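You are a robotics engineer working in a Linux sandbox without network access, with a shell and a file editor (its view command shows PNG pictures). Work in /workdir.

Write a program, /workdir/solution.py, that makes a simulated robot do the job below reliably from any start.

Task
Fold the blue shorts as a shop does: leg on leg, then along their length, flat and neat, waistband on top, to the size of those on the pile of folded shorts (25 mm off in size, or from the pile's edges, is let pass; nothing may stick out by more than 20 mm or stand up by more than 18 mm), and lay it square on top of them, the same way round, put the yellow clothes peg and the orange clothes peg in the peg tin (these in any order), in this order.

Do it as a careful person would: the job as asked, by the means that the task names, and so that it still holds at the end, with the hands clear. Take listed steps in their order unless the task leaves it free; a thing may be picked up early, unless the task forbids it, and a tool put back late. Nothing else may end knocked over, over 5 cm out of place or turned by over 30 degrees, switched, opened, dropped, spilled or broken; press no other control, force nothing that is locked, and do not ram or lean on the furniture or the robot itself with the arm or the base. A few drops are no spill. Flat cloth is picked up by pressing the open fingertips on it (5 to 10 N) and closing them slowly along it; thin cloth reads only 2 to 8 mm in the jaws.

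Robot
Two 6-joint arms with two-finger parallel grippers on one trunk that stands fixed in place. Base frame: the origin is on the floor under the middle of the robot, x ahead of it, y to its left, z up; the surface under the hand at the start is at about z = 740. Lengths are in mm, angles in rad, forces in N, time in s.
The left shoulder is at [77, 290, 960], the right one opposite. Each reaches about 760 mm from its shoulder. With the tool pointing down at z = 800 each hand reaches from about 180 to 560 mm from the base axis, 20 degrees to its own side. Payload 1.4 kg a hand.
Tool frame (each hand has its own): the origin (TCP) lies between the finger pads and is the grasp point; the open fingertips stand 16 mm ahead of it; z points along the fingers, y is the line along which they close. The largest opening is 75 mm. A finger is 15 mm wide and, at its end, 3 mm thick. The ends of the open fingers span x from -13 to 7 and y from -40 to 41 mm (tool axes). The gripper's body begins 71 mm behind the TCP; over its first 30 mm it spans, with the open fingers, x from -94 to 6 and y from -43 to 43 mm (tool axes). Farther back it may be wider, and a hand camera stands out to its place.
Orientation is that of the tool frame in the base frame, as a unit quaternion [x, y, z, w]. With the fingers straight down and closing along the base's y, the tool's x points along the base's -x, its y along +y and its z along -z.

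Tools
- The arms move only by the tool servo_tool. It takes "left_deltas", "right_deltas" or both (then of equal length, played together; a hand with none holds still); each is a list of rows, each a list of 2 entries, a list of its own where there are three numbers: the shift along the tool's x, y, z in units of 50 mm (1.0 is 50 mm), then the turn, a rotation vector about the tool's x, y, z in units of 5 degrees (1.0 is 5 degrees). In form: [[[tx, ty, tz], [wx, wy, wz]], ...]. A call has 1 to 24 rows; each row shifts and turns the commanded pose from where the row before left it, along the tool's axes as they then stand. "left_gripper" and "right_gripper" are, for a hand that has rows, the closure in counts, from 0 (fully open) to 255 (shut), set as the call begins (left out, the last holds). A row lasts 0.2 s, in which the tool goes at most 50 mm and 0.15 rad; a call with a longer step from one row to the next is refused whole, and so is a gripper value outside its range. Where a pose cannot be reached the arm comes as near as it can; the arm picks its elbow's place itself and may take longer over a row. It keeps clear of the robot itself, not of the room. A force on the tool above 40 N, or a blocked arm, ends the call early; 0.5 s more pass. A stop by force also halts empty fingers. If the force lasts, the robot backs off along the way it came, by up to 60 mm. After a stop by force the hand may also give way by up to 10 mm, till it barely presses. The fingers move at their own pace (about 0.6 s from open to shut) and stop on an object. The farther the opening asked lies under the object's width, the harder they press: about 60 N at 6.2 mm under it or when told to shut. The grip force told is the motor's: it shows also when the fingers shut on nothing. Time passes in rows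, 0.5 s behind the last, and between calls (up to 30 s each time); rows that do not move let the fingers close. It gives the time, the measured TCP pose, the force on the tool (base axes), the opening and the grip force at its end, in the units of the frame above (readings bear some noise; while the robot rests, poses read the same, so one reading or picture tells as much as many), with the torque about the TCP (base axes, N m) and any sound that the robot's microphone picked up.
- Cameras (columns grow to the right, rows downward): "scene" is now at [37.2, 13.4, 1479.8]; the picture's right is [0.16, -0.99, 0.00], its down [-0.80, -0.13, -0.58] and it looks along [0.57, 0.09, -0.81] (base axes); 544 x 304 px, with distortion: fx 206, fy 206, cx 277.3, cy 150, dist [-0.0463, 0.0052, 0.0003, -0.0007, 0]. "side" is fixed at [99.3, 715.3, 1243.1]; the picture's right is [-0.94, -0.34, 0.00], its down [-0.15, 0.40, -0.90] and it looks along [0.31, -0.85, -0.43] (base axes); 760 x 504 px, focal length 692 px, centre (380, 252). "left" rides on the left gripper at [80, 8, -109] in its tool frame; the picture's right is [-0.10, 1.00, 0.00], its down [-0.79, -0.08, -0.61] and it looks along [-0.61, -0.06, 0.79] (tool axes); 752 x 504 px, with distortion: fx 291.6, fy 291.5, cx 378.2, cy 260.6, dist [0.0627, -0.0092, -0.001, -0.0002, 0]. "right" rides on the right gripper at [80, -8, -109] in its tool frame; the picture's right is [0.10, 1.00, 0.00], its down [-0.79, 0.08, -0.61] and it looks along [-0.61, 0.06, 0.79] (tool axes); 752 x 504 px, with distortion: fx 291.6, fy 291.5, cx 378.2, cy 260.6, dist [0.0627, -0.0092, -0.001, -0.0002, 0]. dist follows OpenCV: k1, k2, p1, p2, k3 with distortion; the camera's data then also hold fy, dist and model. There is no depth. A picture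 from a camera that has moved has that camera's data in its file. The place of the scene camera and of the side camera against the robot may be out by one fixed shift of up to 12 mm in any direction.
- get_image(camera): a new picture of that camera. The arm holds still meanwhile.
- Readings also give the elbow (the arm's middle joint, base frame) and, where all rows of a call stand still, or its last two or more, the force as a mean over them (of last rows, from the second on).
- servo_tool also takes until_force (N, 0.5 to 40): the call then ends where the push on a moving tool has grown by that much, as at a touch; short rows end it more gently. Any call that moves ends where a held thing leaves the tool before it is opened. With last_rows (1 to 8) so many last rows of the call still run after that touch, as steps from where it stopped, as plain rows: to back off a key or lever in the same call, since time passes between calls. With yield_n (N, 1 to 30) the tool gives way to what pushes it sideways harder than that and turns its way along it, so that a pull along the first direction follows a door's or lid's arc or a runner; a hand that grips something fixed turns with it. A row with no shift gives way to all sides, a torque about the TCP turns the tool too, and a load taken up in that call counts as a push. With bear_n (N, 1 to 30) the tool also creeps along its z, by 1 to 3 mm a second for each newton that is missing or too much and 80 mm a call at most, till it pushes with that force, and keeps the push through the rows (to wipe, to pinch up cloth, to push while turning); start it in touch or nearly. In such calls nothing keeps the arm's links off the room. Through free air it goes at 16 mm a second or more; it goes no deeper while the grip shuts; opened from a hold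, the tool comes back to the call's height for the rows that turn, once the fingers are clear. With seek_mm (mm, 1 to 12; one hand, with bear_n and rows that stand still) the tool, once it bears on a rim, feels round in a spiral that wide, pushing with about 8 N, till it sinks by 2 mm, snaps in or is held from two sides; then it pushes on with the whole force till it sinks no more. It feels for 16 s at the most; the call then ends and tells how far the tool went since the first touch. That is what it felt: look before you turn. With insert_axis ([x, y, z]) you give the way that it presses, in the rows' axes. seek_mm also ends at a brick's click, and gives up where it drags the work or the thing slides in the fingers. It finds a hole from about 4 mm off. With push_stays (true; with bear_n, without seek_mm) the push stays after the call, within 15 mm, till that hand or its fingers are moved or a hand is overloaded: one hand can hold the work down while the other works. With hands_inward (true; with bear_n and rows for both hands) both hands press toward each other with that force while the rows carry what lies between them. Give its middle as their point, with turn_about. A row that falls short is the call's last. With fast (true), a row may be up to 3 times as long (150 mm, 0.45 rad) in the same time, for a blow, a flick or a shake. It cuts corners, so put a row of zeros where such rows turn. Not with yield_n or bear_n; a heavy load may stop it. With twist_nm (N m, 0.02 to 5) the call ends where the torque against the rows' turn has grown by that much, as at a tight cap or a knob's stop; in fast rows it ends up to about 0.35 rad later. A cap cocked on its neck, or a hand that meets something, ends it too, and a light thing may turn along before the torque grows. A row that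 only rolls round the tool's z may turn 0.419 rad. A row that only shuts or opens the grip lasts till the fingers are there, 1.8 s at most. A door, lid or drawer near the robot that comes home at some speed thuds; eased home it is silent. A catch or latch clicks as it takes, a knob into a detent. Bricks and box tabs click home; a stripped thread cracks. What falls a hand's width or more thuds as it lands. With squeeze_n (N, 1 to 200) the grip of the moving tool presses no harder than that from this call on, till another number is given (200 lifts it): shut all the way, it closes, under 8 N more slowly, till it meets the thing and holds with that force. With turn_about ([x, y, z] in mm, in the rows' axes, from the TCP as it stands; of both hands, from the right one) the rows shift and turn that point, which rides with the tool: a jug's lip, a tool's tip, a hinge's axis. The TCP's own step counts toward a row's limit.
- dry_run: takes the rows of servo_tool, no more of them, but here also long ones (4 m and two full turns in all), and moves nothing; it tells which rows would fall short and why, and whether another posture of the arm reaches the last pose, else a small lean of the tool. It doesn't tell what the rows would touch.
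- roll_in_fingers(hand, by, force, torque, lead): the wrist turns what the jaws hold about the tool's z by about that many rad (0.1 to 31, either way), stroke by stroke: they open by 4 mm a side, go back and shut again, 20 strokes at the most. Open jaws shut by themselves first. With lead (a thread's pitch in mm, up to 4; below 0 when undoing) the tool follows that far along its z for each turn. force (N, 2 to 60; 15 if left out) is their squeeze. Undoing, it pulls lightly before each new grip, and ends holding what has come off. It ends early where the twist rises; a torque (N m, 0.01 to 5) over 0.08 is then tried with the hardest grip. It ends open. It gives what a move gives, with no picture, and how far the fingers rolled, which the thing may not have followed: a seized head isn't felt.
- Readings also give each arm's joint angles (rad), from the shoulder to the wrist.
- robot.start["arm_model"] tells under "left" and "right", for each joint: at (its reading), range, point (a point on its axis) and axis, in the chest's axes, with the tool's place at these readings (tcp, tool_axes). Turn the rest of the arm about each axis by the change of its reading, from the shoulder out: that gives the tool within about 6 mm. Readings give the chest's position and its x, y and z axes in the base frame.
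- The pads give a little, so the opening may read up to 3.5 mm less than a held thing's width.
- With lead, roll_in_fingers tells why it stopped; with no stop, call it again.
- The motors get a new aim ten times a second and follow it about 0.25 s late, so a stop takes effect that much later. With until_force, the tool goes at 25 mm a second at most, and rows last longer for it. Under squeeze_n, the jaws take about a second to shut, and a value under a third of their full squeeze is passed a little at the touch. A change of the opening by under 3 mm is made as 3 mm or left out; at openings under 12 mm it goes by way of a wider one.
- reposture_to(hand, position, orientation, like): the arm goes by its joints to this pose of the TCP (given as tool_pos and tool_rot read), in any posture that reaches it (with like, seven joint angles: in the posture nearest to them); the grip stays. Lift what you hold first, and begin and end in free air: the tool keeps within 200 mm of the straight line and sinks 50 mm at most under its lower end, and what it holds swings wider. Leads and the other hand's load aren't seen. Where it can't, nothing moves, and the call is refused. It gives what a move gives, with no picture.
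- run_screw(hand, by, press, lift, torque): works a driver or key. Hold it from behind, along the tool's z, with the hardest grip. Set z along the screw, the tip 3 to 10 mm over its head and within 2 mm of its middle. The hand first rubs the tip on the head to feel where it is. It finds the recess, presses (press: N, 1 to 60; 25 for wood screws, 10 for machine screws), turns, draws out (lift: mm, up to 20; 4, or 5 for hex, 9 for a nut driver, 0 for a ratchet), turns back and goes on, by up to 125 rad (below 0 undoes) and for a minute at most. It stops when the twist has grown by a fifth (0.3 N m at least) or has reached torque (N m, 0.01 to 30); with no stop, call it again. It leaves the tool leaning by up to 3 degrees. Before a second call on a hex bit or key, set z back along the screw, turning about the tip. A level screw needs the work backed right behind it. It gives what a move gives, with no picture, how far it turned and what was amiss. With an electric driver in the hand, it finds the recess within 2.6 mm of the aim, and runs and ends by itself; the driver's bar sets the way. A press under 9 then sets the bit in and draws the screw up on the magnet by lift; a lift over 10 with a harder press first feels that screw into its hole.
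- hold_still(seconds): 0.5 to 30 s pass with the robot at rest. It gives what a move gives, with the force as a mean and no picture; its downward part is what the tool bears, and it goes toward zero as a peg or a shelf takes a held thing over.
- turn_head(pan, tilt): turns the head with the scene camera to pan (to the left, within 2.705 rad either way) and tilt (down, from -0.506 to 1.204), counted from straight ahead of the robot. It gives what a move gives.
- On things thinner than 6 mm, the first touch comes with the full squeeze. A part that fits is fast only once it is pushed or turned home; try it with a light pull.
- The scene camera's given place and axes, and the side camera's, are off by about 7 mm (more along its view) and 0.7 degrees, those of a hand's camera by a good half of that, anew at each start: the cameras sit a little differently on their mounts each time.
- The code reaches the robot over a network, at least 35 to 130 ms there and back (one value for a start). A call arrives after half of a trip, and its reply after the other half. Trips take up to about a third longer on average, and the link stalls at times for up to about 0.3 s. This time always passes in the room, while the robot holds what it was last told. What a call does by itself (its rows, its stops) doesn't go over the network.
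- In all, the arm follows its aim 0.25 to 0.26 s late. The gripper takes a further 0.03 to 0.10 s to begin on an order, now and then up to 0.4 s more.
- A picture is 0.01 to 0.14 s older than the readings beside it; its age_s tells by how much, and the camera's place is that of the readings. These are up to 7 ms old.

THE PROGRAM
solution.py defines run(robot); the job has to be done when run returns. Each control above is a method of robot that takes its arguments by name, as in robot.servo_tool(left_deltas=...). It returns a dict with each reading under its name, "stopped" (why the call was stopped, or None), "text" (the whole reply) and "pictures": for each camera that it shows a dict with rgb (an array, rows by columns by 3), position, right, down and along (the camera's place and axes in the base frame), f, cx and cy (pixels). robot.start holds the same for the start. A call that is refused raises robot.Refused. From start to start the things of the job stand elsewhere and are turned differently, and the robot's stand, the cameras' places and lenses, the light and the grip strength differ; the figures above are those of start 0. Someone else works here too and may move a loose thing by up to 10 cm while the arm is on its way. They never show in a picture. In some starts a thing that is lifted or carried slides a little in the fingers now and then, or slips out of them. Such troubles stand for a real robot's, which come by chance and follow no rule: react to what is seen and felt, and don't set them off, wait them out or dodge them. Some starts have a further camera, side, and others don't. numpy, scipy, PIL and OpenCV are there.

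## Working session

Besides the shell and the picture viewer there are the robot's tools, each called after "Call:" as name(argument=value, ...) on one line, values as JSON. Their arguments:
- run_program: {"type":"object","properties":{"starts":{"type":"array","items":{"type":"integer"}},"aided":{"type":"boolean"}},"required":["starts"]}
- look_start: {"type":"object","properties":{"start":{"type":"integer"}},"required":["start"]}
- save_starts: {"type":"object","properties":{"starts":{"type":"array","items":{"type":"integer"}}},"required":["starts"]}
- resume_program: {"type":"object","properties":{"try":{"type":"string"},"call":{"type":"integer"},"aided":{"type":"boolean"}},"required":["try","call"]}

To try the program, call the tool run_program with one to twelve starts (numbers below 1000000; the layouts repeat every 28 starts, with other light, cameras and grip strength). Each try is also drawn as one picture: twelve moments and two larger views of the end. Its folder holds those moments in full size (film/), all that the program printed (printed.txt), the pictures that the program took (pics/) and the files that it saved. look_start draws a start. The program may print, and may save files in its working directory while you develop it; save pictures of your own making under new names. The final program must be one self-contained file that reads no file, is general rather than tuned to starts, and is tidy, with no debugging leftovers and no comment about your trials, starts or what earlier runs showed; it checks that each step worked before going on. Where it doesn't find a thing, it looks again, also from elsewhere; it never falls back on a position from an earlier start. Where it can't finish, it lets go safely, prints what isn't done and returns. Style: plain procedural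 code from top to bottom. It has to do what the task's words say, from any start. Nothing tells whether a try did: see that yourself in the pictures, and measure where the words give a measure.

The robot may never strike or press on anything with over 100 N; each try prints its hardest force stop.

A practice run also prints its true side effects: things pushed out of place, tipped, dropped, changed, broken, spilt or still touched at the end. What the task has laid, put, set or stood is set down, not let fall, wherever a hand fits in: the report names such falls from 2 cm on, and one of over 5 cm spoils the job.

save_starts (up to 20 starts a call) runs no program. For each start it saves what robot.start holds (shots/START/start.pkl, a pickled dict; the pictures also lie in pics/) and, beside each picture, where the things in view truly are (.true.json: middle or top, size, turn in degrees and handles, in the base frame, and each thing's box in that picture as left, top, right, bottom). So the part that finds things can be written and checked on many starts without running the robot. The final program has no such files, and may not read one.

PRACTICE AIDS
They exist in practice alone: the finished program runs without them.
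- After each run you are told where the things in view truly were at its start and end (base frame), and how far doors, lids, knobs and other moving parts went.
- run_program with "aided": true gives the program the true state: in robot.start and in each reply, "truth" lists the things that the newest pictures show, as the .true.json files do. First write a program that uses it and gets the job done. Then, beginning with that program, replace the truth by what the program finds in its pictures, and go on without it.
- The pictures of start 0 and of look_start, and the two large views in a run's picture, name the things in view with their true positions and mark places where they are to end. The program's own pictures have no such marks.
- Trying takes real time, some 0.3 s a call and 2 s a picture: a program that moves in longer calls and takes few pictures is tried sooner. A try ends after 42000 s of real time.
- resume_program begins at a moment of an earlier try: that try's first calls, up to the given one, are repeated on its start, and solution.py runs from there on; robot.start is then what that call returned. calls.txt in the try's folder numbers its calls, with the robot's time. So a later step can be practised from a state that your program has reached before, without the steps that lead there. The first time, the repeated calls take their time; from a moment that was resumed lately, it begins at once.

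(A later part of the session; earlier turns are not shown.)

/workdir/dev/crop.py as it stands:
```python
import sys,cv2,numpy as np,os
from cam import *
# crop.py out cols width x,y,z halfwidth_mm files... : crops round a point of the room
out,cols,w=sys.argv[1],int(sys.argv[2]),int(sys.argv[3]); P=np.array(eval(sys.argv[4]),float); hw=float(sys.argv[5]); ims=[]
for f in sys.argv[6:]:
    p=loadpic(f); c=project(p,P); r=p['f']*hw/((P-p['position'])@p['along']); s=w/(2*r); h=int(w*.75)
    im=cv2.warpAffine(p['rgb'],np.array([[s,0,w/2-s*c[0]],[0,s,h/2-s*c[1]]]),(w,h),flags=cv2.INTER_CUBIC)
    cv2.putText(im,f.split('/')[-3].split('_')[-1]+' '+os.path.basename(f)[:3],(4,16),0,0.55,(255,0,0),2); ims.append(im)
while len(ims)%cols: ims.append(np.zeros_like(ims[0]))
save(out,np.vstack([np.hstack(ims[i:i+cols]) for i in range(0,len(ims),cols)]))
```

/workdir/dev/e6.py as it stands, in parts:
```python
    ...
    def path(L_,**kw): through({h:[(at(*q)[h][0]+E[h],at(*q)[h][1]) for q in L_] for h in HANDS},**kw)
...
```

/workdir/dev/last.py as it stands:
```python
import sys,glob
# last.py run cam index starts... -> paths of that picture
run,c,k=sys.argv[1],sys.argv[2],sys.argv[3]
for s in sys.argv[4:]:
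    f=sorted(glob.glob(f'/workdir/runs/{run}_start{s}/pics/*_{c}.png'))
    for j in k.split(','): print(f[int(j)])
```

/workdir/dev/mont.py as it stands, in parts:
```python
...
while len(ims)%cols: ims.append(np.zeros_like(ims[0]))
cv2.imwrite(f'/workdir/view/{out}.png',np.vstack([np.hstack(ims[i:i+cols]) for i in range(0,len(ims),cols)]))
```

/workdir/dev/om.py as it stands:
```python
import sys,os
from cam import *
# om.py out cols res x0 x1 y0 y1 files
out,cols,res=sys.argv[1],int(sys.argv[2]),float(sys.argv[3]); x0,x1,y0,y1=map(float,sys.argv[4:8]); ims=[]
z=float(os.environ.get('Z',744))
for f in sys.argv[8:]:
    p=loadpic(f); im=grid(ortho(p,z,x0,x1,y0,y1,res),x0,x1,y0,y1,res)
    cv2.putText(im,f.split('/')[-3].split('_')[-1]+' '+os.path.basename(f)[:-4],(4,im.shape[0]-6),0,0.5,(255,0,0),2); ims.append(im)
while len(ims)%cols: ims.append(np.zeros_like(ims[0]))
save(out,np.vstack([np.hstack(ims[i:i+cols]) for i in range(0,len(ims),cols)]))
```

Call:
run_program(starts=[3,6,7,10,11,12,17,18,19,20,21,26], aided=true)

```text
start 3: the program ran to its end; ended at 107 s after 75 calls; force stops 0; side effects: none; picture: runs/010_start3/film.png
truly, at the start (base frame, mm): blue shorts middle [503.0, 210.0, 743.0], its own corners (two of the hem, then the upper outer ends) [[265.0, -107.0, 746.0], [265.0, 527.0, 746.0], [745.0, 408.0, 747.0], [744.0, 15.0, 750.0]], the middle of its top edge [745.0, 210.0, 743.0], 100% lying open; yellow clothes peg middle [245.0, -189.0, 748.0], turned 70.0 degrees; peg tin top [403.0, -329.0, 744.0], turned -86.0 degrees; orange clothes peg middle [386.0, -197.0, 748.0], turned 7.0 degrees; peg tin middle [403.0, -329.0, 765.0], turned -86.0 degrees; red stopper middle [393.0, -495.0, 785.0], turned -90.0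 degrees; green stopper middle [445.0, -495.0, 785.0], turned -90.0 degrees; folded red shorts middle [640.0, -256.0, 764.0], turned -87.0 degrees; folded beige shorts middle [633.0, -250.0, 748.0], turned -90.0 degrees; mustard lid middle [506.0, -495.0, 774.0], turned -90.0 degrees; cruet post middle [565.0, -495.0, 806.0], turned -90.0 degrees; mustard pot middle [385.0, -605.0, 762.0], turned -90.0 degrees
truly, at the end (base frame, mm): blue shorts middle [561.0, -204.0, 778.0], its own corners (two of the hem, then the upper outer ends) [[615.0, -391.0, 774.0], [642.0, -328.0, 778.0], [733.0, -216.0, 787.0], [714.0, -244.0, 777.0]], the middle of its top edge [692.0, -76.0, 745.0], 29% lying open; yellow clothes peg middle [245.0, -189.0, 748.0], turned 70.0 degrees; peg tin top [403.0, -329.0, 744.0], turned -86.0 degrees; orange clothes peg middle [386.0, -197.0, 748.0], turned 7.0 degrees; red stopper middle [393.0, -495.0, 785.0], turned -90.0 degrees; green stopper middle [445.0, -495.0, 785.0], turned -90.0 degrees; mustard pot middle [385.0, -605.0, 762.0], turned -90.0 degrees; blue liner middle [385.0, -685.0, 767.0], turned -90.0 degrees; peg tin middle [403.0, -329.0, 765.0], turned -86.0 degrees; mustard lid middle [506.0, -495.0, 774.0], turned -90.0 degrees; cruet post middle [565.0, -495.0, 806.0], turned -90.0 degrees; gallery plate middle [525.0, -632.0, 748.0], turned -90.0 degrees

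start 6: the program ran to its end; ended at 87 s after 66 calls; force stops 0; side effects: none; picture: runs/010_start6/film.png
truly, at the start (base frame, mm): blue shorts middle [553.0, 210.0, 743.0], its own corners (two of the hem, then the upper outer ends) [[315.0, -107.0, 746.0], [315.0, 527.0, 746.0], [795.0, 408.0, 747.0], [794.0, 15.0, 750.0]], the middle of its top edge [795.0, 210.0, 743.0], 100% lying open; yellow clothes peg middle [296.0, -163.0, 748.0], turned 95.0 degrees; peg tin top [358.0, -329.0, 744.0], turned -77.0 degrees; orange clothes peg middle [389.0, -164.0, 748.0], turned 31.0 degrees; peg tin middle [358.0, -329.0, 765.0], turned -77.0 degrees; red stopper middle [443.0, -495.0, 785.0], turned -90.0 degrees; folded red shorts middle [622.0, -274.0, 764.0], turned -87.0 degrees; folded beige shorts middle [615.0, -268.0, 748.0], turned -90.0 degrees; green stopper middle [495.0, -495.0, 785.0], turned -90.0 degrees; mustard lid middle [556.0, -495.0, 774.0], turned -90.0 degrees; cruet post middle [615.0, -495.0, 806.0], turned -90.0 degrees; mustard pot middle [435.0, -605.0, 762.0], turned -90.0 degrees
truly, at the end (base frame, mm): blue shorts middle [544.0, -240.0, 775.0], its own corners (two of the hem, then the upper outer ends) [[585.0, -435.0, 776.0], [533.0, -432.0, 778.0], [727.0, -257.0, 786.0], [685.0, -297.0, 775.0]], the middle of its top edge [698.0, -110.0, 768.0], 32% lying open; yellow clothes peg middle [296.0, -163.0, 748.0], turned 95.0 degrees; peg tin top [358.0, -329.0, 744.0], turned -77.0 degrees; orange clothes peg middle [389.0, -164.0, 748.0], turned 31.0 degrees; red stopper middle [443.0, -495.0, 785.0], turned -90.0 degrees; peg tin middle [358.0, -329.0, 765.0], turned -77.0 degrees; mustard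 pot middle [435.0, -605.0, 762.0], turned -90.0 degrees; green stopper middle [495.0, -495.0, 785.0], turned -90.0 degrees; blue liner middle [435.0, -685.0, 767.0], turned -90.0 degrees; mustard lid middle [556.0, -495.0, 774.0], turned -90.0 degrees; cruet post middle [615.0, -495.0, 806.0], turned -90.0 degrees

start 7: the program ran to its end; ended at 110 s after 70 calls; force stops 0; side effects: none; picture: runs/010_start7/film.png
truly, at the start (base frame, mm): blue shorts middle [503.0, 210.0, 743.0], its own corners (two of the hem, then the upper outer ends) [[265.0, -107.0, 746.0], [265.0, 527.0, 746.0], [745.0, 408.0, 747.0], [744.0, 15.0, 750.0]], the middle of its top edge [745.0, 210.0, 743.0], 100% lying open; yellow clothes peg middle [345.0, -135.0, 748.0], turned -162.0 degrees; peg tin top [363.0, -318.0, 744.0], turned -57.0 degrees; orange clothes peg middle [349.0, -202.0, 748.0], turned -13.0 degrees; peg tin middle [363.0, -318.0, 765.0], turned -57.0 degrees; folded red shorts middle [614.0, -254.0, 764.0], turned -85.0 degrees; red stopper middle [393.0, -495.0, 785.0], turned -90.0 degrees; folded beige shorts middle [607.0, -249.0, 748.0], turned -87.0 degrees; green stopper middle [445.0, -495.0, 785.0], turned -90.0 degrees; mustard lid middle [506.0, -495.0, 774.0], turned -90.0 degrees
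truly, at the end (base frame, mm): blue shorts middle [569.0, -166.0, 779.0], its own corners (two of the hem, then the upper outer ends) [[750.0, -89.0, 762.0], [571.0, -348.0, 785.0], [696.0, -277.0, 796.0], [660.0, -78.0, 742.0]], the middle of its top edge [684.0, -96.0, 805.0], 34% lying open; yellow clothes peg middle [345.0, -135.0, 748.0], turned -162.0 degrees; peg tin top [363.0, -318.0, 744.0], turned -57.0 degrees; orange clothes peg middle [349.0, -202.0, 748.0], turned -13.0 degrees; red stopper middle [393.0, -495.0, 785.0], turned -90.0 degrees; mustard pot middle [385.0, -605.0, 762.0], turned -90.0 degrees; green stopper middle [445.0, -495.0, 785.0], turned -90.0 degrees; blue liner middle [385.0, -685.0, 767.0], turned -90.0 degrees; peg tin middle [363.0, -318.0, 765.0], turned -57.0 degrees; mustard lid middle [506.0, -495.0, 774.0], turned -90.0 degrees; cruet post middle [565.0, -495.0, 806.0], turned -90.0 degrees; gallery plate middle [525.0, -632.0, 748.0], turned -90.0 degrees

start 10: the program ran to its end; ended at 127 s after 84 calls; force stops 0; side effects: none; picture: runs/010_start10/film.png
truly, at the start (base frame, mm): blue shorts middle [553.0, 160.0, 743.0], its own corners (two of the hem, then the upper outer ends) [[315.0, -157.0, 746.0], [315.0, 477.0, 746.0], [795.0, 358.0, 747.0], [794.0, -35.0, 750.0]], the middle of its top edge [795.0, 160.0, 743.0], 100% lying open; yellow clothes peg middle [377.0, -183.0, 748.0], turned 7.0 degrees; peg tin top [443.0, -288.0, 744.0], turned -108.0 degrees; orange clothes peg middle [320.0, -256.0, 748.0], turned 3.0 degrees; peg tin middle [443.0, -288.0, 765.0], turned -108.0 degrees; red stopper middle [443.0, -545.0, 785.0], turned -90.0 degrees; green stopper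 middle [495.0, -545.0, 785.0], turned -90.0 degrees; folded red shorts middle [683.0, -305.0, 764.0], turned -87.0 degrees; folded beige shorts middle [677.0, -300.0, 748.0], turned -89.0 degrees; mustard lid middle [556.0, -545.0, 774.0], turned -90.0 degrees
truly, at the end (base frame, mm): blue shorts middle [534.0, -211.0, 771.0], its own corners (two of the hem, then the upper outer ends) [[494.0, -367.0, 741.0], [515.0, -90.0, 741.0], [668.0, -75.0, 742.0], [621.0, -380.0, 781.0]], the middle of its top edge [638.0, -195.0, 778.0], 29% lying open; yellow clothes peg middle [377.0, -183.0, 748.0], turned 7.0 degrees; orange clothes peg middle [320.0, -256.0, 748.0], turned 3.0 degrees; red stopper middle [443.0, -545.0, 785.0], turned -90.0 degrees; mustard pot middle [435.0, -655.0, 762.0], turned -90.0 degrees; green stopper middle [495.0, -545.0, 785.0], turned -90.0 degrees; blue liner middle [435.0, -735.0, 767.0], turned -90.0 degrees; mustard lid middle [556.0, -545.0, 774.0], turned -90.0 degrees; peg tin middle [443.0, -288.0, 765.0], turned -108.0 degrees

start 11: the program ran to its end; ended at 101 s after 70 calls; force stops 0; side effects: none; picture: runs/010_start11/film.png
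truly, at the start (base frame, mm): blue shorts middle [553.0, 160.0, 743.0], its own corners (two of the hem, then the upper outer ends) [[315.0, -157.0, 746.0], [315.0, 477.0, 746.0], [795.0, 358.0, 747.0], [794.0, -35.0, 750.0]], the middle of its top edge [795.0, 160.0, 743.0], 100% lying open; yellow clothes peg middle [382.0, -192.0, 748.0], turned -15.0 degrees; peg tin top [405.0, -388.0, 744.0], turned -102.0 degrees; orange clothes peg middle [402.0, -269.0, 748.0], turned 25.0 degrees; peg tin middle [405.0, -388.0, 765.0], turned -102.0 degrees; red stopper middle [443.0, -545.0, 785.0], turned -90.0 degrees; green stopper middle [495.0, -545.0, 785.0], turned -90.0 degrees; folded red shorts middle [659.0, -338.0, 764.0], turned -93.0 degrees; folded beige shorts middle [653.0, -332.0, 748.0], turned -95.0 degrees; mustard lid middle [556.0, -545.0, 774.0], turned -90.0 degrees; cruet post middle [615.0, -545.0, 806.0], turned -90.0 degrees; mustard pot middle [435.0, -655.0, 762.0], turned -90.0 degrees
truly, at the end (base frame, mm): blue shorts middle [640.0, -231.0, 762.0], its own corners (two of the hem, then the upper outer ends) [[605.0, -223.0, 741.0], [652.0, -418.0, 744.0], [737.0, -356.0, 781.0], [712.0, -125.0, 746.0]], the middle of its top edge [745.0, -185.0, 775.0], 30% lying open; yellow clothes peg middle [376.0, -197.0, 748.0], turned -28.0 degrees; peg tin top [405.0, -388.0, 744.0], turned -102.0 degrees; orange clothes peg middle [399.0, -269.0, 748.0], turned 25.0 degrees; red stopper middle [443.0, -545.0, 785.0], turned -90.0 degrees; peg tin middle [405.0, -388.0, 765.0], turned -102.0 degrees; green stopper middle [495.0, -545.0, 785.0], turned -90.0 degrees; mustard pot middle [435.0, -655.0, 762.0], turned -90.0 degrees; blue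 liner middle [435.0, -735.0, 767.0], turned -90.0 degrees; mustard lid middle [556.0, -545.0, 774.0], turned -90.0 degrees; cruet post middle [615.0, -545.0, 806.0], turned -90.0 degrees

start 12: the program ran to its end; ended at 91 s after 70 calls; force stops 0; side effects: none; picture: runs/010_start12/film.png
truly, at the start (base frame, mm): blue shorts middle [553.0, 210.0, 743.0], its own corners (two of the hem, then the upper outer ends) [[315.0, -107.0, 746.0], [315.0, 527.0, 746.0], [795.0, 408.0, 747.0], [794.0, 15.0, 750.0]], the middle of its top edge [795.0, 210.0, 743.0], 100% lying open; yellow clothes peg middle [371.0, -149.0, 748.0], turned 10.0 degrees; peg tin top [377.0, -335.0, 744.0], turned -98.0 degrees; orange clothes peg middle [354.0, -221.0, 748.0], turned -1.0 degrees; peg tin middle [377.0, -335.0, 765.0], turned -98.0 degrees; folded red shorts middle [598.0, -293.0, 764.0], turned -87.0 degrees; folded beige shorts middle [592.0, -288.0, 748.0], turned -90.0 degrees; red stopper middle [443.0, -495.0, 785.0], turned -90.0 degrees; green stopper middle [495.0, -495.0, 785.0], turned -90.0 degrees; mustard lid middle [556.0, -495.0, 774.0], turned -90.0 degrees; cruet post middle [615.0, -495.0, 806.0], turned -90.0 degrees
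truly, at the end (base frame, mm): blue shorts middle [563.0, -224.0, 785.0], its own corners (two of the hem, then the upper outer ends) [[624.0, -210.0, 774.0], [575.0, -393.0, 774.0], [690.0, -333.0, 785.0], [636.0, -127.0, 772.0]], the middle of its top edge [677.0, -152.0, 780.0], 29% lying open; yellow clothes peg middle [371.0, -149.0, 748.0], turned 10.0 degrees; peg tin top [377.0, -335.0, 744.0], turned -98.0 degrees; orange clothes peg middle [354.0, -221.0, 748.0], turned -1.0 degrees; red stopper middle [443.0, -495.0, 785.0], turned -90.0 degrees; mustard pot middle [435.0, -605.0, 762.0], turned -90.0 degrees; peg tin middle [377.0, -335.0, 765.0], turned -98.0 degrees; green stopper middle [495.0, -495.0, 785.0], turned -90.0 degrees; blue liner middle [435.0, -685.0, 767.0], turned -90.0 degrees; mustard lid middle [556.0, -495.0, 774.0], turned -90.0 degrees

start 17: the program ran to its end; ended at 89 s after 65 calls; force stops 0; side effects: none; picture: runs/010_start17/film.png
truly, at the start (base frame, mm): blue shorts middle [503.0, 210.0, 743.0], its own corners (two of the hem, then the upper outer ends) [[265.0, -107.0, 746.0], [265.0, 527.0, 746.0], [745.0, 408.0, 747.0], [744.0, 15.0, 750.0]], the middle of its top edge [745.0, 210.0, 743.0], 100% lying open; yellow clothes peg middle [293.0, -154.0, 748.0], turned 13.0 degrees; peg tin top [338.0, -357.0, 744.0], turned -105.0 degrees; orange clothes peg middle [361.0, -244.0, 748.0], turned -18.0 degrees; peg tin middle [338.0, -357.0, 765.0], turned -105.0 degrees; red stopper middle [393.0, -495.0, 785.0], turned -90.0 degrees; green stopper middle [445.0, -495.0, 785.0], turned -90.0 degrees; folded red shorts middle [622.0, -278.0, 764.0], turned -87.0 degrees; mustard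 lid middle [506.0, -495.0, 774.0], turned -90.0 degrees; folded beige shorts middle [616.0, -273.0, 748.0], turned -90.0 degrees; cruet post middle [565.0, -495.0, 806.0], turned -90.0 degrees; mustard pot middle [385.0, -605.0, 762.0], turned -90.0 degrees
truly, at the end (base frame, mm): blue shorts middle [552.0, -257.0, 778.0], its own corners (two of the hem, then the upper outer ends) [[584.0, -433.0, 782.0], [576.0, -413.0, 781.0], [723.0, -310.0, 775.0], [654.0, -259.0, 775.0]], the middle of its top edge [714.0, -120.0, 784.0], 31% lying open; yellow clothes peg middle [293.0, -154.0, 748.0], turned 13.0 degrees; peg tin top [338.0, -357.0, 744.0], turned -105.0 degrees; orange clothes peg middle [361.0, -244.0, 748.0], turned -18.0 degrees; red stopper middle [393.0, -495.0, 785.0], turned -90.0 degrees; mustard pot middle [385.0, -605.0, 762.0], turned -90.0 degrees; green stopper middle [445.0, -495.0, 785.0], turned -90.0 degrees; peg tin middle [338.0, -357.0, 765.0], turned -105.0 degrees; blue liner middle [385.0, -685.0, 767.0], turned -90.0 degrees; mustard lid middle [506.0, -495.0, 774.0], turned -90.0 degrees; cruet post middle [565.0, -495.0, 806.0], turned -90.0 degrees; gallery plate middle [525.0, -632.0, 748.0], turned -90.0 degrees

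start 18: the program ran to its end; ended at 105 s after 65 calls; force stops 0; side effects: none; picture: runs/010_start18/film.png
truly, at the start (base frame, mm): blue shorts middle [503.0, 210.0, 743.0], its own corners (two of the hem, then the upper outer ends) [[265.0, -107.0, 746.0], [265.0, 527.0, 746.0], [745.0, 408.0, 747.0], [744.0, 15.0, 750.0]], the middle of its top edge [745.0, 210.0, 743.0], 100% lying open; yellow clothes peg middle [399.0, -128.0, 748.0], turned 13.0 degrees; peg tin top [381.0, -323.0, 744.0], turned -57.0 degrees; orange clothes peg middle [285.0, -215.0, 748.0], turned -9.0 degrees; peg tin middle [381.0, -323.0, 765.0], turned -57.0 degrees; red stopper middle [393.0, -495.0, 785.0], turned -90.0 degrees; green stopper middle [445.0, -495.0, 785.0], turned -90.0 degrees; folded red shorts middle [621.0, -246.0, 764.0], turned -87.0 degrees; folded beige shorts middle [615.0, -241.0, 748.0], turned -90.0 degrees; mustard lid middle [506.0, -495.0, 774.0], turned -90.0 degrees; cruet post middle [565.0, -495.0, 806.0], turned -90.0 degrees; mustard pot middle [385.0, -605.0, 762.0], turned -90.0 degrees
truly, at the end (base frame, mm): blue shorts middle [559.0, -217.0, 778.0], its own corners (two of the hem, then the upper outer ends) [[619.0, -408.0, 770.0], [612.0, -381.0, 777.0], [719.0, -261.0, 795.0], [712.0, -265.0, 777.0]], the middle of its top edge [711.0, -75.0, 781.0], 31% lying open; yellow clothes peg middle [399.0, -128.0, 748.0], turned 13.0 degrees; peg tin top [381.0, -323.0, 744.0], turned -57.0 degrees; orange clothes peg middle [285.0, -215.0, 748.0], turned -9.0 degrees; red stopper middle [393.0, -495.0, 785.0], turned -90.0 degrees; mustard pot middle [385.0, -605.0, 762.0], turned -90.0 degrees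; green stopper middle [445.0, -495.0, 785.0], turned -90.0 degrees; blue liner middle [385.0, -685.0, 767.0], turned -90.0 degrees; peg tin middle [381.0, -323.0, 765.0], turned -57.0 degrees; mustard lid middle [506.0, -495.0, 774.0], turned -90.0 degrees; cruet post middle [565.0, -495.0, 806.0], turned -90.0 degrees; gallery plate middle [525.0, -632.0, 748.0], turned -90.0 degrees

start 19: the program ran to its end; ended at 124 s after 84 calls; force stops 0; side effects: none; picture: runs/010_start19/film.png
truly, at the start (base frame, mm): blue shorts middle [503.0, 260.0, 743.0], its own corners (two of the hem, then the upper outer ends) [[265.0, -57.0, 746.0], [265.0, 577.0, 746.0], [745.0, 458.0, 747.0], [744.0, 65.0, 750.0]], the middle of its top edge [745.0, 260.0, 743.0], 100% lying open; yellow clothes peg middle [347.0, -91.0, 748.0], turned -3.0 degrees; peg tin top [404.0, -246.0, 744.0], turned -89.0 degrees; orange clothes peg middle [337.0, -153.0, 748.0], turned -22.0 degrees; peg tin middle [404.0, -246.0, 765.0], turned -89.0 degrees; red stopper middle [393.0, -445.0, 785.0], turned -90.0 degrees; green stopper middle [445.0, -445.0, 785.0], turned -90.0 degrees; folded red shorts middle [630.0, -233.0, 764.0], turned -92.0 degrees; folded beige shorts middle [624.0, -227.0, 748.0], turned -94.0 degrees; mustard lid middle [506.0, -445.0, 774.0], turned -90.0 degrees; cruet post middle [565.0, -445.0, 806.0], turned -90.0 degrees; mustard pot middle [385.0, -555.0, 762.0], turned -90.0 degrees
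truly, at the end (base frame, mm): blue shorts middle [599.0, -131.0, 783.0], its own corners (two of the hem, then the upper outer ends) [[631.0, -340.0, 774.0], [584.0, -28.0, 742.0], [696.0, -27.0, 741.0], [709.0, -276.0, 774.0]], the middle of its top edge [660.0, -129.0, 773.0], 33% lying open; yellow clothes peg middle [347.0, -91.0, 748.0], turned -3.0 degrees; peg tin top [404.0, -246.0, 744.0], turned -89.0 degrees; orange clothes peg middle [337.0, -153.0, 748.0], turned -22.0 degrees; red stopper middle [393.0, -445.0, 785.0], turned -90.0 degrees; mustard pot middle [385.0, -555.0, 762.0], turned -90.0 degrees; green stopper middle [445.0, -445.0, 785.0], turned -90.0 degrees; blue liner middle [385.0, -635.0, 767.0], turned -90.0 degrees; mustard lid middle [506.0, -445.0, 774.0], turned -90.0 degrees; peg tin middle [404.0, -246.0, 765.0], turned -89.0 degrees; cruet post middle [565.0, -445.0, 806.0], turned -90.0 degrees; gallery plate middle [525.0, -582.0, 748.0], turned -90.0 degrees

start 20: the program ran to its end; ended at 95 s after 65 calls; force stops 0; side effects: none; picture: runs/010_start20/film.png
truly, at the start (base frame, mm): blue shorts middle [503.0, 260.0, 743.0], its own corners (two of the hem, then the upper outer ends) [[265.0, -57.0, 746.0], [265.0, 577.0, 746.0], [745.0, 458.0, 747.0], [744.0, 65.0, 750.0]], the middle of its top edge [745.0, 260.0, 743.0], 100% lying open; yellow clothes peg middle [321.0, -96.0, 748.0], turned 6.0 degrees; peg tin top [335.0, -281.0, 744.0], turned -58.0 degrees; orange clothes peg middle [406.0, -152.0, 748.0], turned -1.0 degrees; peg tin middle [335.0, -281.0, 765.0], turned -58.0 degrees; red stopper middle [393.0, -445.0, 785.0], turned -90.0 degrees; green stopper middle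 [445.0, -445.0, 785.0], turned -90.0 degrees; mustard lid middle [506.0, -445.0, 774.0], turned -90.0 degrees; folded red shorts middle [662.0, -234.0, 764.0], turned -95.0 degrees; folded beige shorts middle [656.0, -228.0, 748.0], turned -97.0 degrees; cruet post middle [565.0, -445.0, 806.0], turned -90.0 degrees
truly, at the end (base frame, mm): blue shorts middle [576.0, -206.0, 778.0], its own corners (two of the hem, then the upper outer ends) [[550.0, -388.0, 782.0], [522.0, -348.0, 769.0], [754.0, -293.0, 776.0], [706.0, -262.0, 773.0]], the middle of its top edge [753.0, -102.0, 789.0], 30% lying open; yellow clothes peg middle [321.0, -96.0, 748.0], turned 6.0 degrees; peg tin top [335.0, -281.0, 744.0], turned -58.0 degrees; orange clothes peg middle [406.0, -152.0, 748.0], turned -1.0 degrees; red stopper middle [393.0, -445.0, 785.0], turned -90.0 degrees; mustard pot middle [385.0, -555.0, 762.0], turned -90.0 degrees; green stopper middle [445.0, -445.0, 785.0], turned -90.0 degrees; blue liner middle [385.0, -635.0, 767.0], turned -90.0 degrees; peg tin middle [335.0, -281.0, 765.0], turned -58.0 degrees; mustard lid middle [506.0, -445.0, 774.0], turned -90.0 degrees; cruet post middle [565.0, -445.0, 806.0], turned -90.0 degrees; gallery plate middle [525.0, -582.0, 748.0], turned -90.0 degrees

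start 21: the program ran to its end; ended at 97 s after 72 calls; force stops 0; side effects: none; picture: runs/010_start21/film.png
truly, at the start (base frame, mm): blue shorts middle [553.0, 210.0, 743.0], its own corners (two of the hem, then the upper outer ends) [[315.0, -107.0, 746.0], [315.0, 527.0, 746.0], [795.0, 408.0, 747.0], [794.0, 15.0, 750.0]], the middle of its top edge [795.0, 210.0, 743.0], 100% lying open; yellow clothes peg middle [351.0, -143.0, 748.0], turned 14.0 degrees; peg tin top [353.0, -331.0, 744.0], turned -83.0 degrees; orange clothes peg middle [392.0, -205.0, 748.0], turned -17.0 degrees; peg tin middle [353.0, -331.0, 765.0], turned -83.0 degrees; folded red shorts middle [611.0, -267.0, 764.0], turned -88.0 degrees; red stopper middle [443.0, -495.0, 785.0], turned -90.0 degrees; folded beige shorts middle [604.0, -262.0, 748.0], turned -90.0 degrees; green stopper middle [495.0, -495.0, 785.0], turned -90.0 degrees; mustard lid middle [556.0, -495.0, 774.0], turned -90.0 degrees; cruet post middle [615.0, -495.0, 806.0], turned -90.0 degrees; mustard pot middle [435.0, -605.0, 762.0], turned -90.0 degrees
truly, at the end (base frame, mm): blue shorts middle [530.0, -258.0, 777.0], its own corners (two of the hem, then the upper outer ends) [[592.0, -429.0, 788.0], [604.0, -406.0, 776.0], [663.0, -341.0, 779.0], [675.0, -279.0, 773.0]], the middle of its top edge [681.0, -154.0, 788.0], 30% lying open; yellow clothes peg middle [351.0, -143.0, 748.0], turned 14.0 degrees; peg tin top [353.0, -331.0, 744.0], turned -83.0 degrees; orange clothes peg middle [392.0, -205.0, 748.0], turned -17.0 degrees; red stopper middle [443.0, -495.0, 785.0], turned -90.0 degrees; peg tin middle [353.0, -331.0, 765.0], turned -83.0 degrees;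 mustard pot middle [435.0, -605.0, 762.0], turned -90.0 degrees; green stopper middle [495.0, -495.0, 785.0], turned -90.0 degrees; blue liner middle [435.0, -685.0, 767.0], turned -90.0 degrees; mustard lid middle [556.0, -495.0, 774.0], turned -90.0 degrees; cruet post middle [615.0, -495.0, 806.0], turned -90.0 degrees

start 26: the program ran to its end; ended at 114 s after 75 calls; force stops 0; side effects: none; picture: runs/010_start26/film.png
truly, at the start (base frame, mm): blue shorts middle [553.0, 160.0, 743.0], its own corners (two of the hem, then the upper outer ends) [[315.0, -157.0, 746.0], [315.0, 477.0, 746.0], [795.0, 358.0, 747.0], [794.0, -35.0, 750.0]], the middle of its top edge [795.0, 160.0, 743.0], 100% lying open; yellow clothes peg middle [354.0, -192.0, 748.0], turned 18.0 degrees; peg tin top [383.0, -371.0, 744.0], turned -91.0 degrees; orange clothes peg middle [316.0, -262.0, 748.0], turned -164.0 degrees; peg tin middle [383.0, -371.0, 765.0], turned -91.0 degrees; red stopper middle [443.0, -545.0, 785.0], turned -90.0 degrees; folded red shorts middle [614.0, -321.0, 764.0], turned -91.0 degrees; folded beige shorts middle [608.0, -315.0, 748.0], turned -93.0 degrees; green stopper middle [495.0, -545.0, 785.0], turned -90.0 degrees; mustard lid middle [556.0, -545.0, 774.0], turned -90.0 degrees
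truly, at the end (base frame, mm): blue shorts middle [579.0, -245.0, 784.0], its own corners (two of the hem, then the upper outer ends) [[591.0, -200.0, 773.0], [495.0, -423.0, 771.0], [710.0, -354.0, 774.0], [683.0, -202.0, 773.0]], the middle of its top edge [712.0, -165.0, 792.0], 31% lying open; yellow clothes peg middle [354.0, -192.0, 748.0], turned 18.0 degrees; peg tin top [383.0, -371.0, 744.0], turned -91.0 degrees; orange clothes peg middle [316.0, -262.0, 748.0], turned -164.0 degrees; red stopper middle [443.0, -545.0, 785.0], turned -90.0 degrees; peg tin middle [383.0, -371.0, 765.0], turned -91.0 degrees; green stopper middle [495.0, -545.0, 785.0], turned -90.0 degrees; mustard pot middle [435.0, -655.0, 762.0], turned -90.0 degrees; blue liner middle [435.0, -735.0, 767.0], turned -90.0 degrees; mustard lid middle [556.0, -545.0, 774.0], turned -90.0 degrees; cruet post middle [615.0, -545.0, 806.0], turned -90.0 degrees
```

```bash
cd /workdir/dev; S="3 6 7 10 11 12 17 18 19 20 21 26"; for s in $S; do f=../runs/010_start$s/log.txt; echo $(head -1 $f | cut -d' ' -f2-) 'P1' $(grep -E "^close " $f | grep -oE "w=[0-9.]+" | tr '\n' ' ') 'end' $(grep -E "^end " $f | grep -oE "w=[0-9.]+") 'P2' $(grep -E "^(close2|retry)" $f | grep -oE "(Fz|w)=[0-9.]+" | tr '\n' ' '); grep SWING $f | cut -c7- | sed 's/rows//;s/\. / /g'; done; python3 om.py a 6 2.2 150 830 -220 360 $(python3 last.py 010 scene 2 $S)
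```

```text
3 (40, 0, 0, 0, 6) (60, 15, 0) P1 w=2.1 end w=2.1 P2 Fz=7.1 w=2.1 Fz=7.3 w=3.4 Fz=8.4 w=8.3 Fz=7.9 w=2.6 Fz=9.0 w=8.3 Fz=10.5 w=4.2
(100, 0, 40, 'a')  6 dt 1.8 hem [50 61.] waist [123 122.] 104 z [773 774 787 778.] w 5.7 3.9
(100, 1, 40, 'a')  8 dt 2.1 hem [14 82.] waist [136 141.] 137 z [773 781 786 767.] w 5.7 3.9
(100, 0, 40, 'b')  6 dt 1.9 hem [64 54.] waist [132 114.] 108 z [768 773 784 777.] w 5.5 3.9
6 (30, 3, 0, 0, 6) (75, 15, 0) P1 w=2.3 end w=2.0 P2 Fz=6.2 w=9.0 Fz=8.6 w=9.0
(160, 1, 70, 'a')  8 dt 2.4 hem [  2 -50.] waist [117 121.] 87 z [774 773 786 776.] w 7.0 5.5
(160, 0, 70, 'b')  6 dt 1.8 hem [82 13.] waist [156 139.] 118 z [764 773 760 744.] w 7.0 5.5
(160, 1, 70, 'b')  8 dt 2.1 hem [ 46 -57.] waist [160 158.] 146 z [774 774 755 745.] w 7.0 5.5
7 (30, 8, 0, 0, 6) (60, 22, 0) P1 w=2.4 end w=2.4 P2 Fz=11.8 w=8.8 Fz=7.7 w=4.2 Fz=11.8 w=8.8 Fz=9.7 w=8.0
(160, 1, 40, 'b')  8 dt 2.2 hem [-79  31.] waist [143  26.] 161 z [779 774 754 742.] w 4.9 3.1
(160, 0, 40, 'c')  6 dt 1.8 hem [-30  11.] waist [141 121.] 140 z [774 774 748 747.] w 4.9 3.1
(160, 1, 40, 'c')  8 dt 2.2 hem [100  -0.] waist [144 202.] 168 z [744 775 755 748.] w 4.9 3.1
10 (40, 0, 1, 0, 6) (75, 22, 0) P1 w=0.3 w=0.9 end w=40.0 P2 Fz=5.2 w=10.5 Fz=4.9 w=0.0 Fz=5.5 w=10.5 Fz=7.2 w=1.9 Fz=6.2 w=10.5 Fz=9.6 w=1.9
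(100, 1, 70, 'c')  8 dt 2.2 hem [ -61 -100.] waist [ 49 105.] 53 z [768 742 776 773.] w 6.3 1.9
(100, 0, 70, 'd')  6 dt 2.0 hem [-98 -25.] waist [154  32.] 42 z [742 743 741 775.] w 6.5 1.9
(100, 1, 70, 'd')  8 dt 2.2 hem [-64 -72.] waist [ 67 103.] 72 z [762 745 770 777.] w 6.5 1.9
11 (30, 3, 1, 0, 6) (60, 10, 0) P1 w=2.3 end w=2.0 P2 Fz=5.0 w=2.0 Fz=4.5 w=5.2 Fz=7.4 w=7.8 Fz=4.6 w=5.2
(100, 1, 40, 'd')  8 dt 2.2 hem [-128   54.] waist [130 -66.] 94 z [741 776 779 741.] w 7.0 1.7
(100, 0, 40, 'e')  5 dt 1.6 hem [-136   41.] waist [107 -74.] 46 z [742 773 774 741.] w 6.7 1.7
(100, 1, 40, 'e')  7 dt 2.0 hem [-144   48.] waist [ 35 -21.] 7 z [742 773 773 742.] w 6.7 1.7
12 (30, 8, 1, 0, 6) (75, 10, 0) P1 w=1.8 end w=1.8 P2 Fz=4.3 w=6.3 Fz=3.1 w=1.8 Fz=4.9 w=6.3 Fz=5.6 w=8.0
(160, 0, 70, 'e')  5 dt 1.8 hem [-121    1.] waist [ 90 -32.] 124 z [784 782 773 777.] w 5.9 2.8
(160, 1, 70, 'e')  7 dt 1.9 hem [-153   -5.] waist [ 89 -49.] 89 z [783 785 773 750.] w 5.9 2.8
(160, 0, 70, 'a')  6 dt 1.8 hem [ -3 -33.] waist [ 96 153.] 109 z [773 783 780 748.] w 5.6 2.8
17 (40, 0, 0, 1, 6) (60, 15, 1) P1 w=3.6 end w=3.6 P2 Fz=7.4 w=6.8 Fz=6.0 w=6.8
(160, 0, 40, 'a')  6 dt 1.8 hem [67 29.] waist [139 146.] 133 z [766 773 777 759.] w 6.1 6.1
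(160, 1, 40, 'a')  8 dt 2.3 hem [42 16.] waist [148 153.] 163 z [773 773 763 742.] w 6.1 6.1
(160, 0, 40, 'b')  6 dt 2.3 hem [91 68.] waist [159  71.] 169 z [747 773 744 779.] w 5.4 5.8
18 (30, 3, 0, 1, 6) (75, 15, 1) P1 w=6.8 end w=3.6 P2 Fz=6.8 w=8.4 Fz=7.9 w=6.2
(100, 0, 70, 'b')  6 dt 2.0 hem [33 28.] waist [140 130.] 111 z [741 773 751 741.] w 6.4 5.8
(100, 1, 70, 'b')  8 dt 2.3 hem [28 28.] waist [139 139.] 137 z [741 770 758 743.] w 6.4 5.6
(100, 0, 70, 'c')  6 dt 1.8 hem [43 15.] waist [120 110.] 106 z [742 773 770 752.] w 6.4 4.8
19 (30, 8, 0, 1, 6) (60, 22, 1) P1 w=0.0 w=1.2 end w=30.2 P2 Fz=7.0 w=6.7 Fz=9.3 w=2.9 Fz=8.7 w=6.7 Fz=10.1 w=3.6 Fz=8.3 w=6.7 Fz=13.2 w=3.6
(100, 0, 40, 'c')  6 dt 1.7 hem [  39 -121.] waist [ 20 104.] 55 z [773 741 742 747.] w 2.4 3.4
(100, 1, 40, 'c')  8 dt 2.4 hem [  19 -148.] waist [-32 107.] 3 z [774 744 741 751.] w 2.4 3.4
(100, 0, 40, 'd')  6 dt 1.8 hem [ 29 -65.] waist [ 48 116.] 54 z [777 745 741 745.] w 2.4 3.4
20 (40, 0, 1, 1, 6) (75, 22, 1) P1 w=5.5 end w=2.7 P2 Fz=8.2 w=6.2 Fz=8.2 w=7.4
(160, 1, 70, 'c')  8 dt 2.2 hem [ 31 -28.] waist [ 94 102.] 99 z [777 774 776 776.] w 5.9 7.0
(160, 0, 70, 'd')  6 dt 2.0 hem [46 -3.] waist [100 100.] 106 z [784 773 779 777.] w 5.9 7.0
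(160, 1, 70, 'd')  8 dt 2.3 hem [ 21 -54.] waist [77 89.] 103 z [774 774 779 777.] w 5.9 7.0
21 (30, 3, 1, 1, 6) (60, 10, 1) P1 w=0.0 w=2.6 end w=2.4 P2 Fz=5.3 w=8.5 Fz=4.7 w=8.4
(160, 1, 40, 'd')  8 dt 2.4 hem [69 37.] waist [118 125.] 129 z [770 773 771 746.] w 7.0 6.0
(160, 0, 40, 'e')  5 dt 1.7 hem [72  6.] waist [ 65 -18.] 87 z [749 783 773 781.] w 6.8 5.8
(160, 1, 40, 'e')  7 dt 2.4 hem [90 60.] waist [81  2.] 72 z [741 772 773 783.] w 6.5 5.1
26 (30, 8, 1, 1, 6) (75, 10, 1) P1 w=3.5 end w=3.5 P2 Fz=6.8 w=8.4 Fz=4.5 w=2.4 Fz=4.9 w=8.4 Fz=5.3 w=2.4 Fz=5.2 w=8.4 Fz=8.9 w=2.8
(100, 1, 70, 'e')  7 dt 2.0 hem [-151  -13.] waist [ 80 -33.] 117 z [744 774 773 781.] w 6.6 2.8
(100, 0, 70, 'a')  6 dt 1.8 hem [-53 -55.] waist [101 115.] 125 z [780 783 774 773.] w 6.3 2.8
(100, 1, 70, 'a')  8 dt 2.2 hem [-52 -57.] waist [107 122.] 134 z [783 783 775 773.] w 6.3 2.8
```

View /workdir/view/a.png

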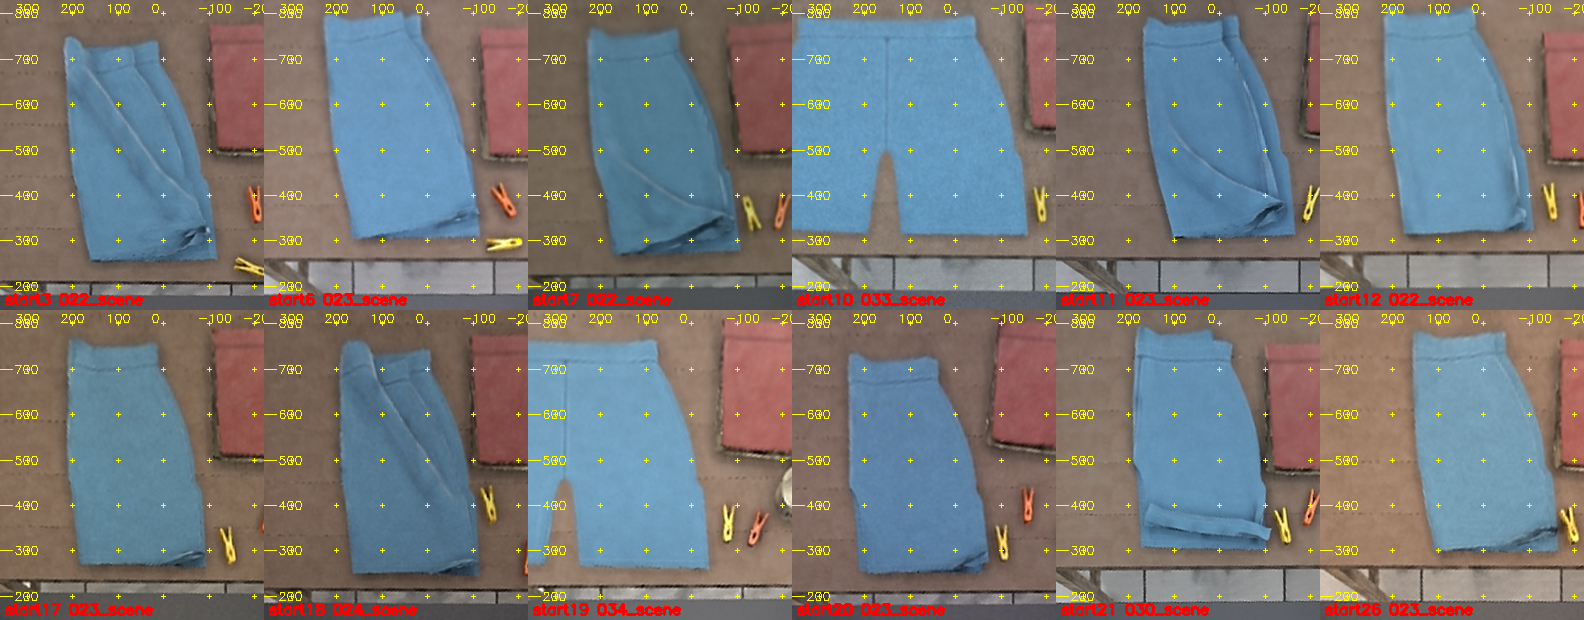

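```bash
cd /workdir/dev; for s in 6 17 18 20 21; do f=../runs/010_start$s/log.txt; echo $s $(grep ^far $f); grep -A12 "^down" $f | grep -E "truth|slid" | sed -n '2,4p' | cut -c1-150; done; python3 crop.py a 6 265 560,-240,800 260 $(python3 last.py 010 side 1,2,4,5,6,7 17 18 20 21)
```

```text
6 far 130 end [ 514.8 -262.6 0. ] F [ 644.6 -255.8 0. ]
   truth top 826.0 corners [[593, -433, 777], [542, -436, 777], [671, -279, 798], [658, -294, 774]] neck [657, -108, 773]
slid t=81.2 | l [ 507 -154  836] d=[-2 -1  9] Fz=0.8 w=6.6 | r [ 656 -231  784] d=[-1  0 14] Fz=5.7 w=70.2
   truth top 846.0 corners [[585, -435, 775], [533, -432, 778], [744, -255, 778], [686, -297, 774]] neck [698, -110, 768]
17 far 130 end [ 507.3 -267. 0. ] F [ 637.1 -260.2 0. ]
   truth top 819.0 corners [[589, -430, 782], [579, -411, 780], [646, -319, 789], [617, -264, 773]] neck [643, -127, 789]
slid t=81.5 | l [ 496 -161  836] d=[-5 -3 12] Fz=1.3 w=5.0 | r [ 658 -234  786] d=[ 0  9 16] Fz=1.5 w=70.2
   truth top 835.0 corners [[583, -433, 782], [576, -413, 781], [729, -308, 774], [655, -260, 773]] neck [714, -119, 783]
18 far 155 end [ 513.8 -234.6 0. ] F [ 668.5 -226.5 0. ]
   truth top 835.0 corners [[624, -406, 770], [615, -379, 777], [692, -262, 794], [692, -264, 778]] neck [679, -77, 789]
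slid t=92.9 | l [ 506 -127  855] d=[-2 -1 11] Fz=0.9 w=6.4 | r [ 657 -201  788] d=[ 2  9 18] Fz=2.0 w=70.4
   truth top 856.0 corners [[620, -408, 769], [613, -381, 776], [739, -252, 781], [712, -265, 776]] neck [711, -72, 771]
20 far 115 end [ 557.4 -207.8 0. ] F [ 671.9 -217.8 0. ]
   truth top 825.0 corners [[560, -390, 783], [527, -353, 769], [661, -292, 779], [666, -255, 774]] neck [689, -105, 789]
slid t=88.8 | l [ 560 -102  833] d=[-7 -3 10] Fz=1.0 w=5.9 | r [ 703 -195  793] d=[ 4  8 23] Fz=3.6 w=69.8
   truth top 844.0 corners [[550, -388, 782], [522, -348, 769], [760, -289, 775], [706, -261, 773]] neck [753, -100, 788]
21 far 150 end [ 496.5 -254. 0. ] F [ 646.4 -248.8 0. ]
   truth top 824.0 corners [[597, -427, 786], [606, -405, 775], [636, -337, 779], [658, -269, 773]] neck [647, -151, 787]
slid t=91.2 | l [ 488 -149  827] d=[-5 -4 11] Fz=1.5 w=4.0 | r [ 646 -225  787] d=[ 0  8 17] Fz=2.9 w=70.1
   truth top 841.0 corners [[592, -429, 788], [604, -406, 776], [669, -340, 778], [675, -278, 773]] neck [683, -154, 790]
```

View /workdir/view/a.png

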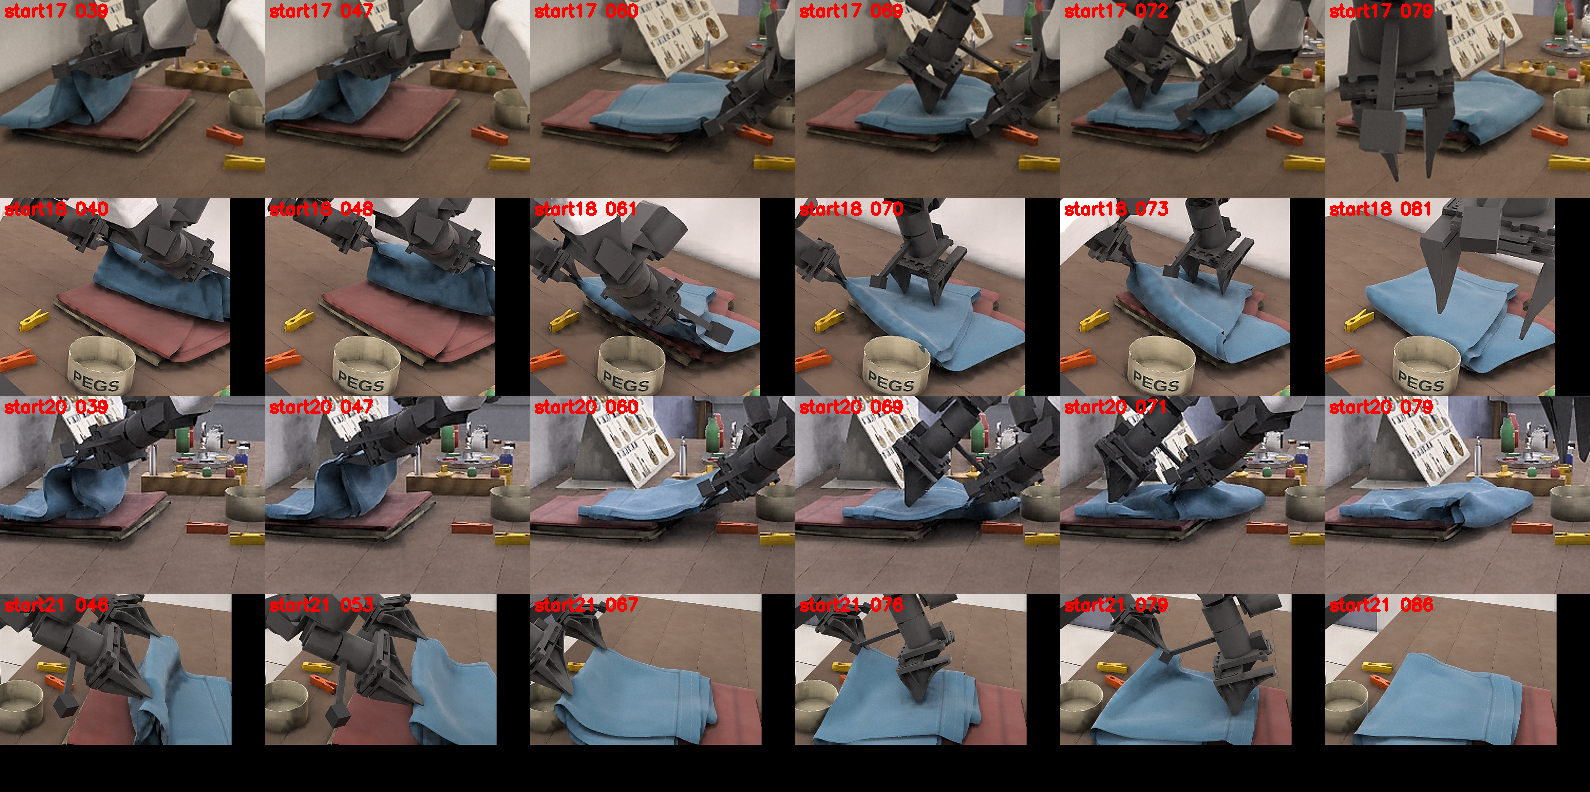

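```bash
cd /workdir/dev; for s in 10 19 21 17 20 12; do echo $s $(grep -E "^(press|close) " ../runs/010_start$s/log.txt | grep -v "| r" | cut -d'|' -f2 | tr '\n' ';'); done; cat > mc.py <<'E'
import sys,cv2,numpy as np,os
# mc.py out cols width x0 x1 y0 y1 files : crops in pixels
out,cols,w=sys.argv[1],int(sys.argv[2]),int(sys.argv[3]); x0,x1,y0,y1=map(int,sys.argv[4:8]); ims=[]
for f in sys.argv[8:]:
    im=cv2.imread(f)[y0:y1,x0:x1]; s=w/im.shape[1]; im=cv2.resize(im,None,fx=s,fy=s,interpolation=cv2.INTER_AREA if s<1 else cv2.INTER_CUBIC)
    cv2.putText(im,f.split('/')[-3].split('_')[-1]+' '+os.path.basename(f)[:3],(4,16),0,0.55,(0,0,255),2); ims.append(im)
while len(ims)%cols: ims.append(np.zeros_like(ims[0]))
cv2.imwrite(f'/workdir/view/{out}.png',np.vstack([np.hstack(ims[i:i+cols]) for i in range(0,len(ims),cols)]))
E
python3 mc.py a 6 260 250 510 110 330 $(python3 last.py 010 left 1 3 6 7 10 11 12 17 18 19 20 21 26) $(python3 last.py 010 left 3 3 6 7 10 11 12 17 18 19 20 21 26)
```

```text
10 l [341 455 744] d=[ 5 -1 17] Fz=16.0 w=40.1; l [337 459 743] d=[ 1 3 16] Fz=15.2 w=0.3; l [347 456 744] d=[ 5 0 17] Fz=15.4 w=39.6; l [344 459 743] d=[ 2 4 16] Fz=14.2 w=0.9;
19 l [293 562 738] d=[ 3 9 11] Fz=2.6 w=29.5; l [292 561 734] d=[2 8 7] Fz=1.9 w=0.0; l [297 560 740] d=[ 1 10 13] Fz=3.3 w=30.0; l [298 560 737] d=[ 2 11 10] Fz=2.1 w=1.2;
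21 l [338 505 745] d=[ 5 0 18] Fz=11.6 w=30.0; l [341 508 744] d=[ 9 2 17] Fz=11.9 w=0.0; l [344 506 745] d=[ 5 4 18] Fz=10.7 w=30.0; l [352 509 745] d=[13 6 18] Fz=10.8 w=2.6;
17 l [287 506 744] d=[-1 2 17] Fz=11.0 w=40.0; l [289 505 743] d=[ 2 1 16] Fz=12.4 w=3.6;
20 l [288 558 747] d=[ 1 7 20] Fz=9.5 w=39.8; l [294 557 747] d=[ 7 6 20] Fz=9.9 w=5.5;
12 l [342 507 745] d=[ 4 3 18] Fz=11.9 w=29.7; l [348 510 745] d=[ 9 7 18] Fz=9.6 w=1.8;
```

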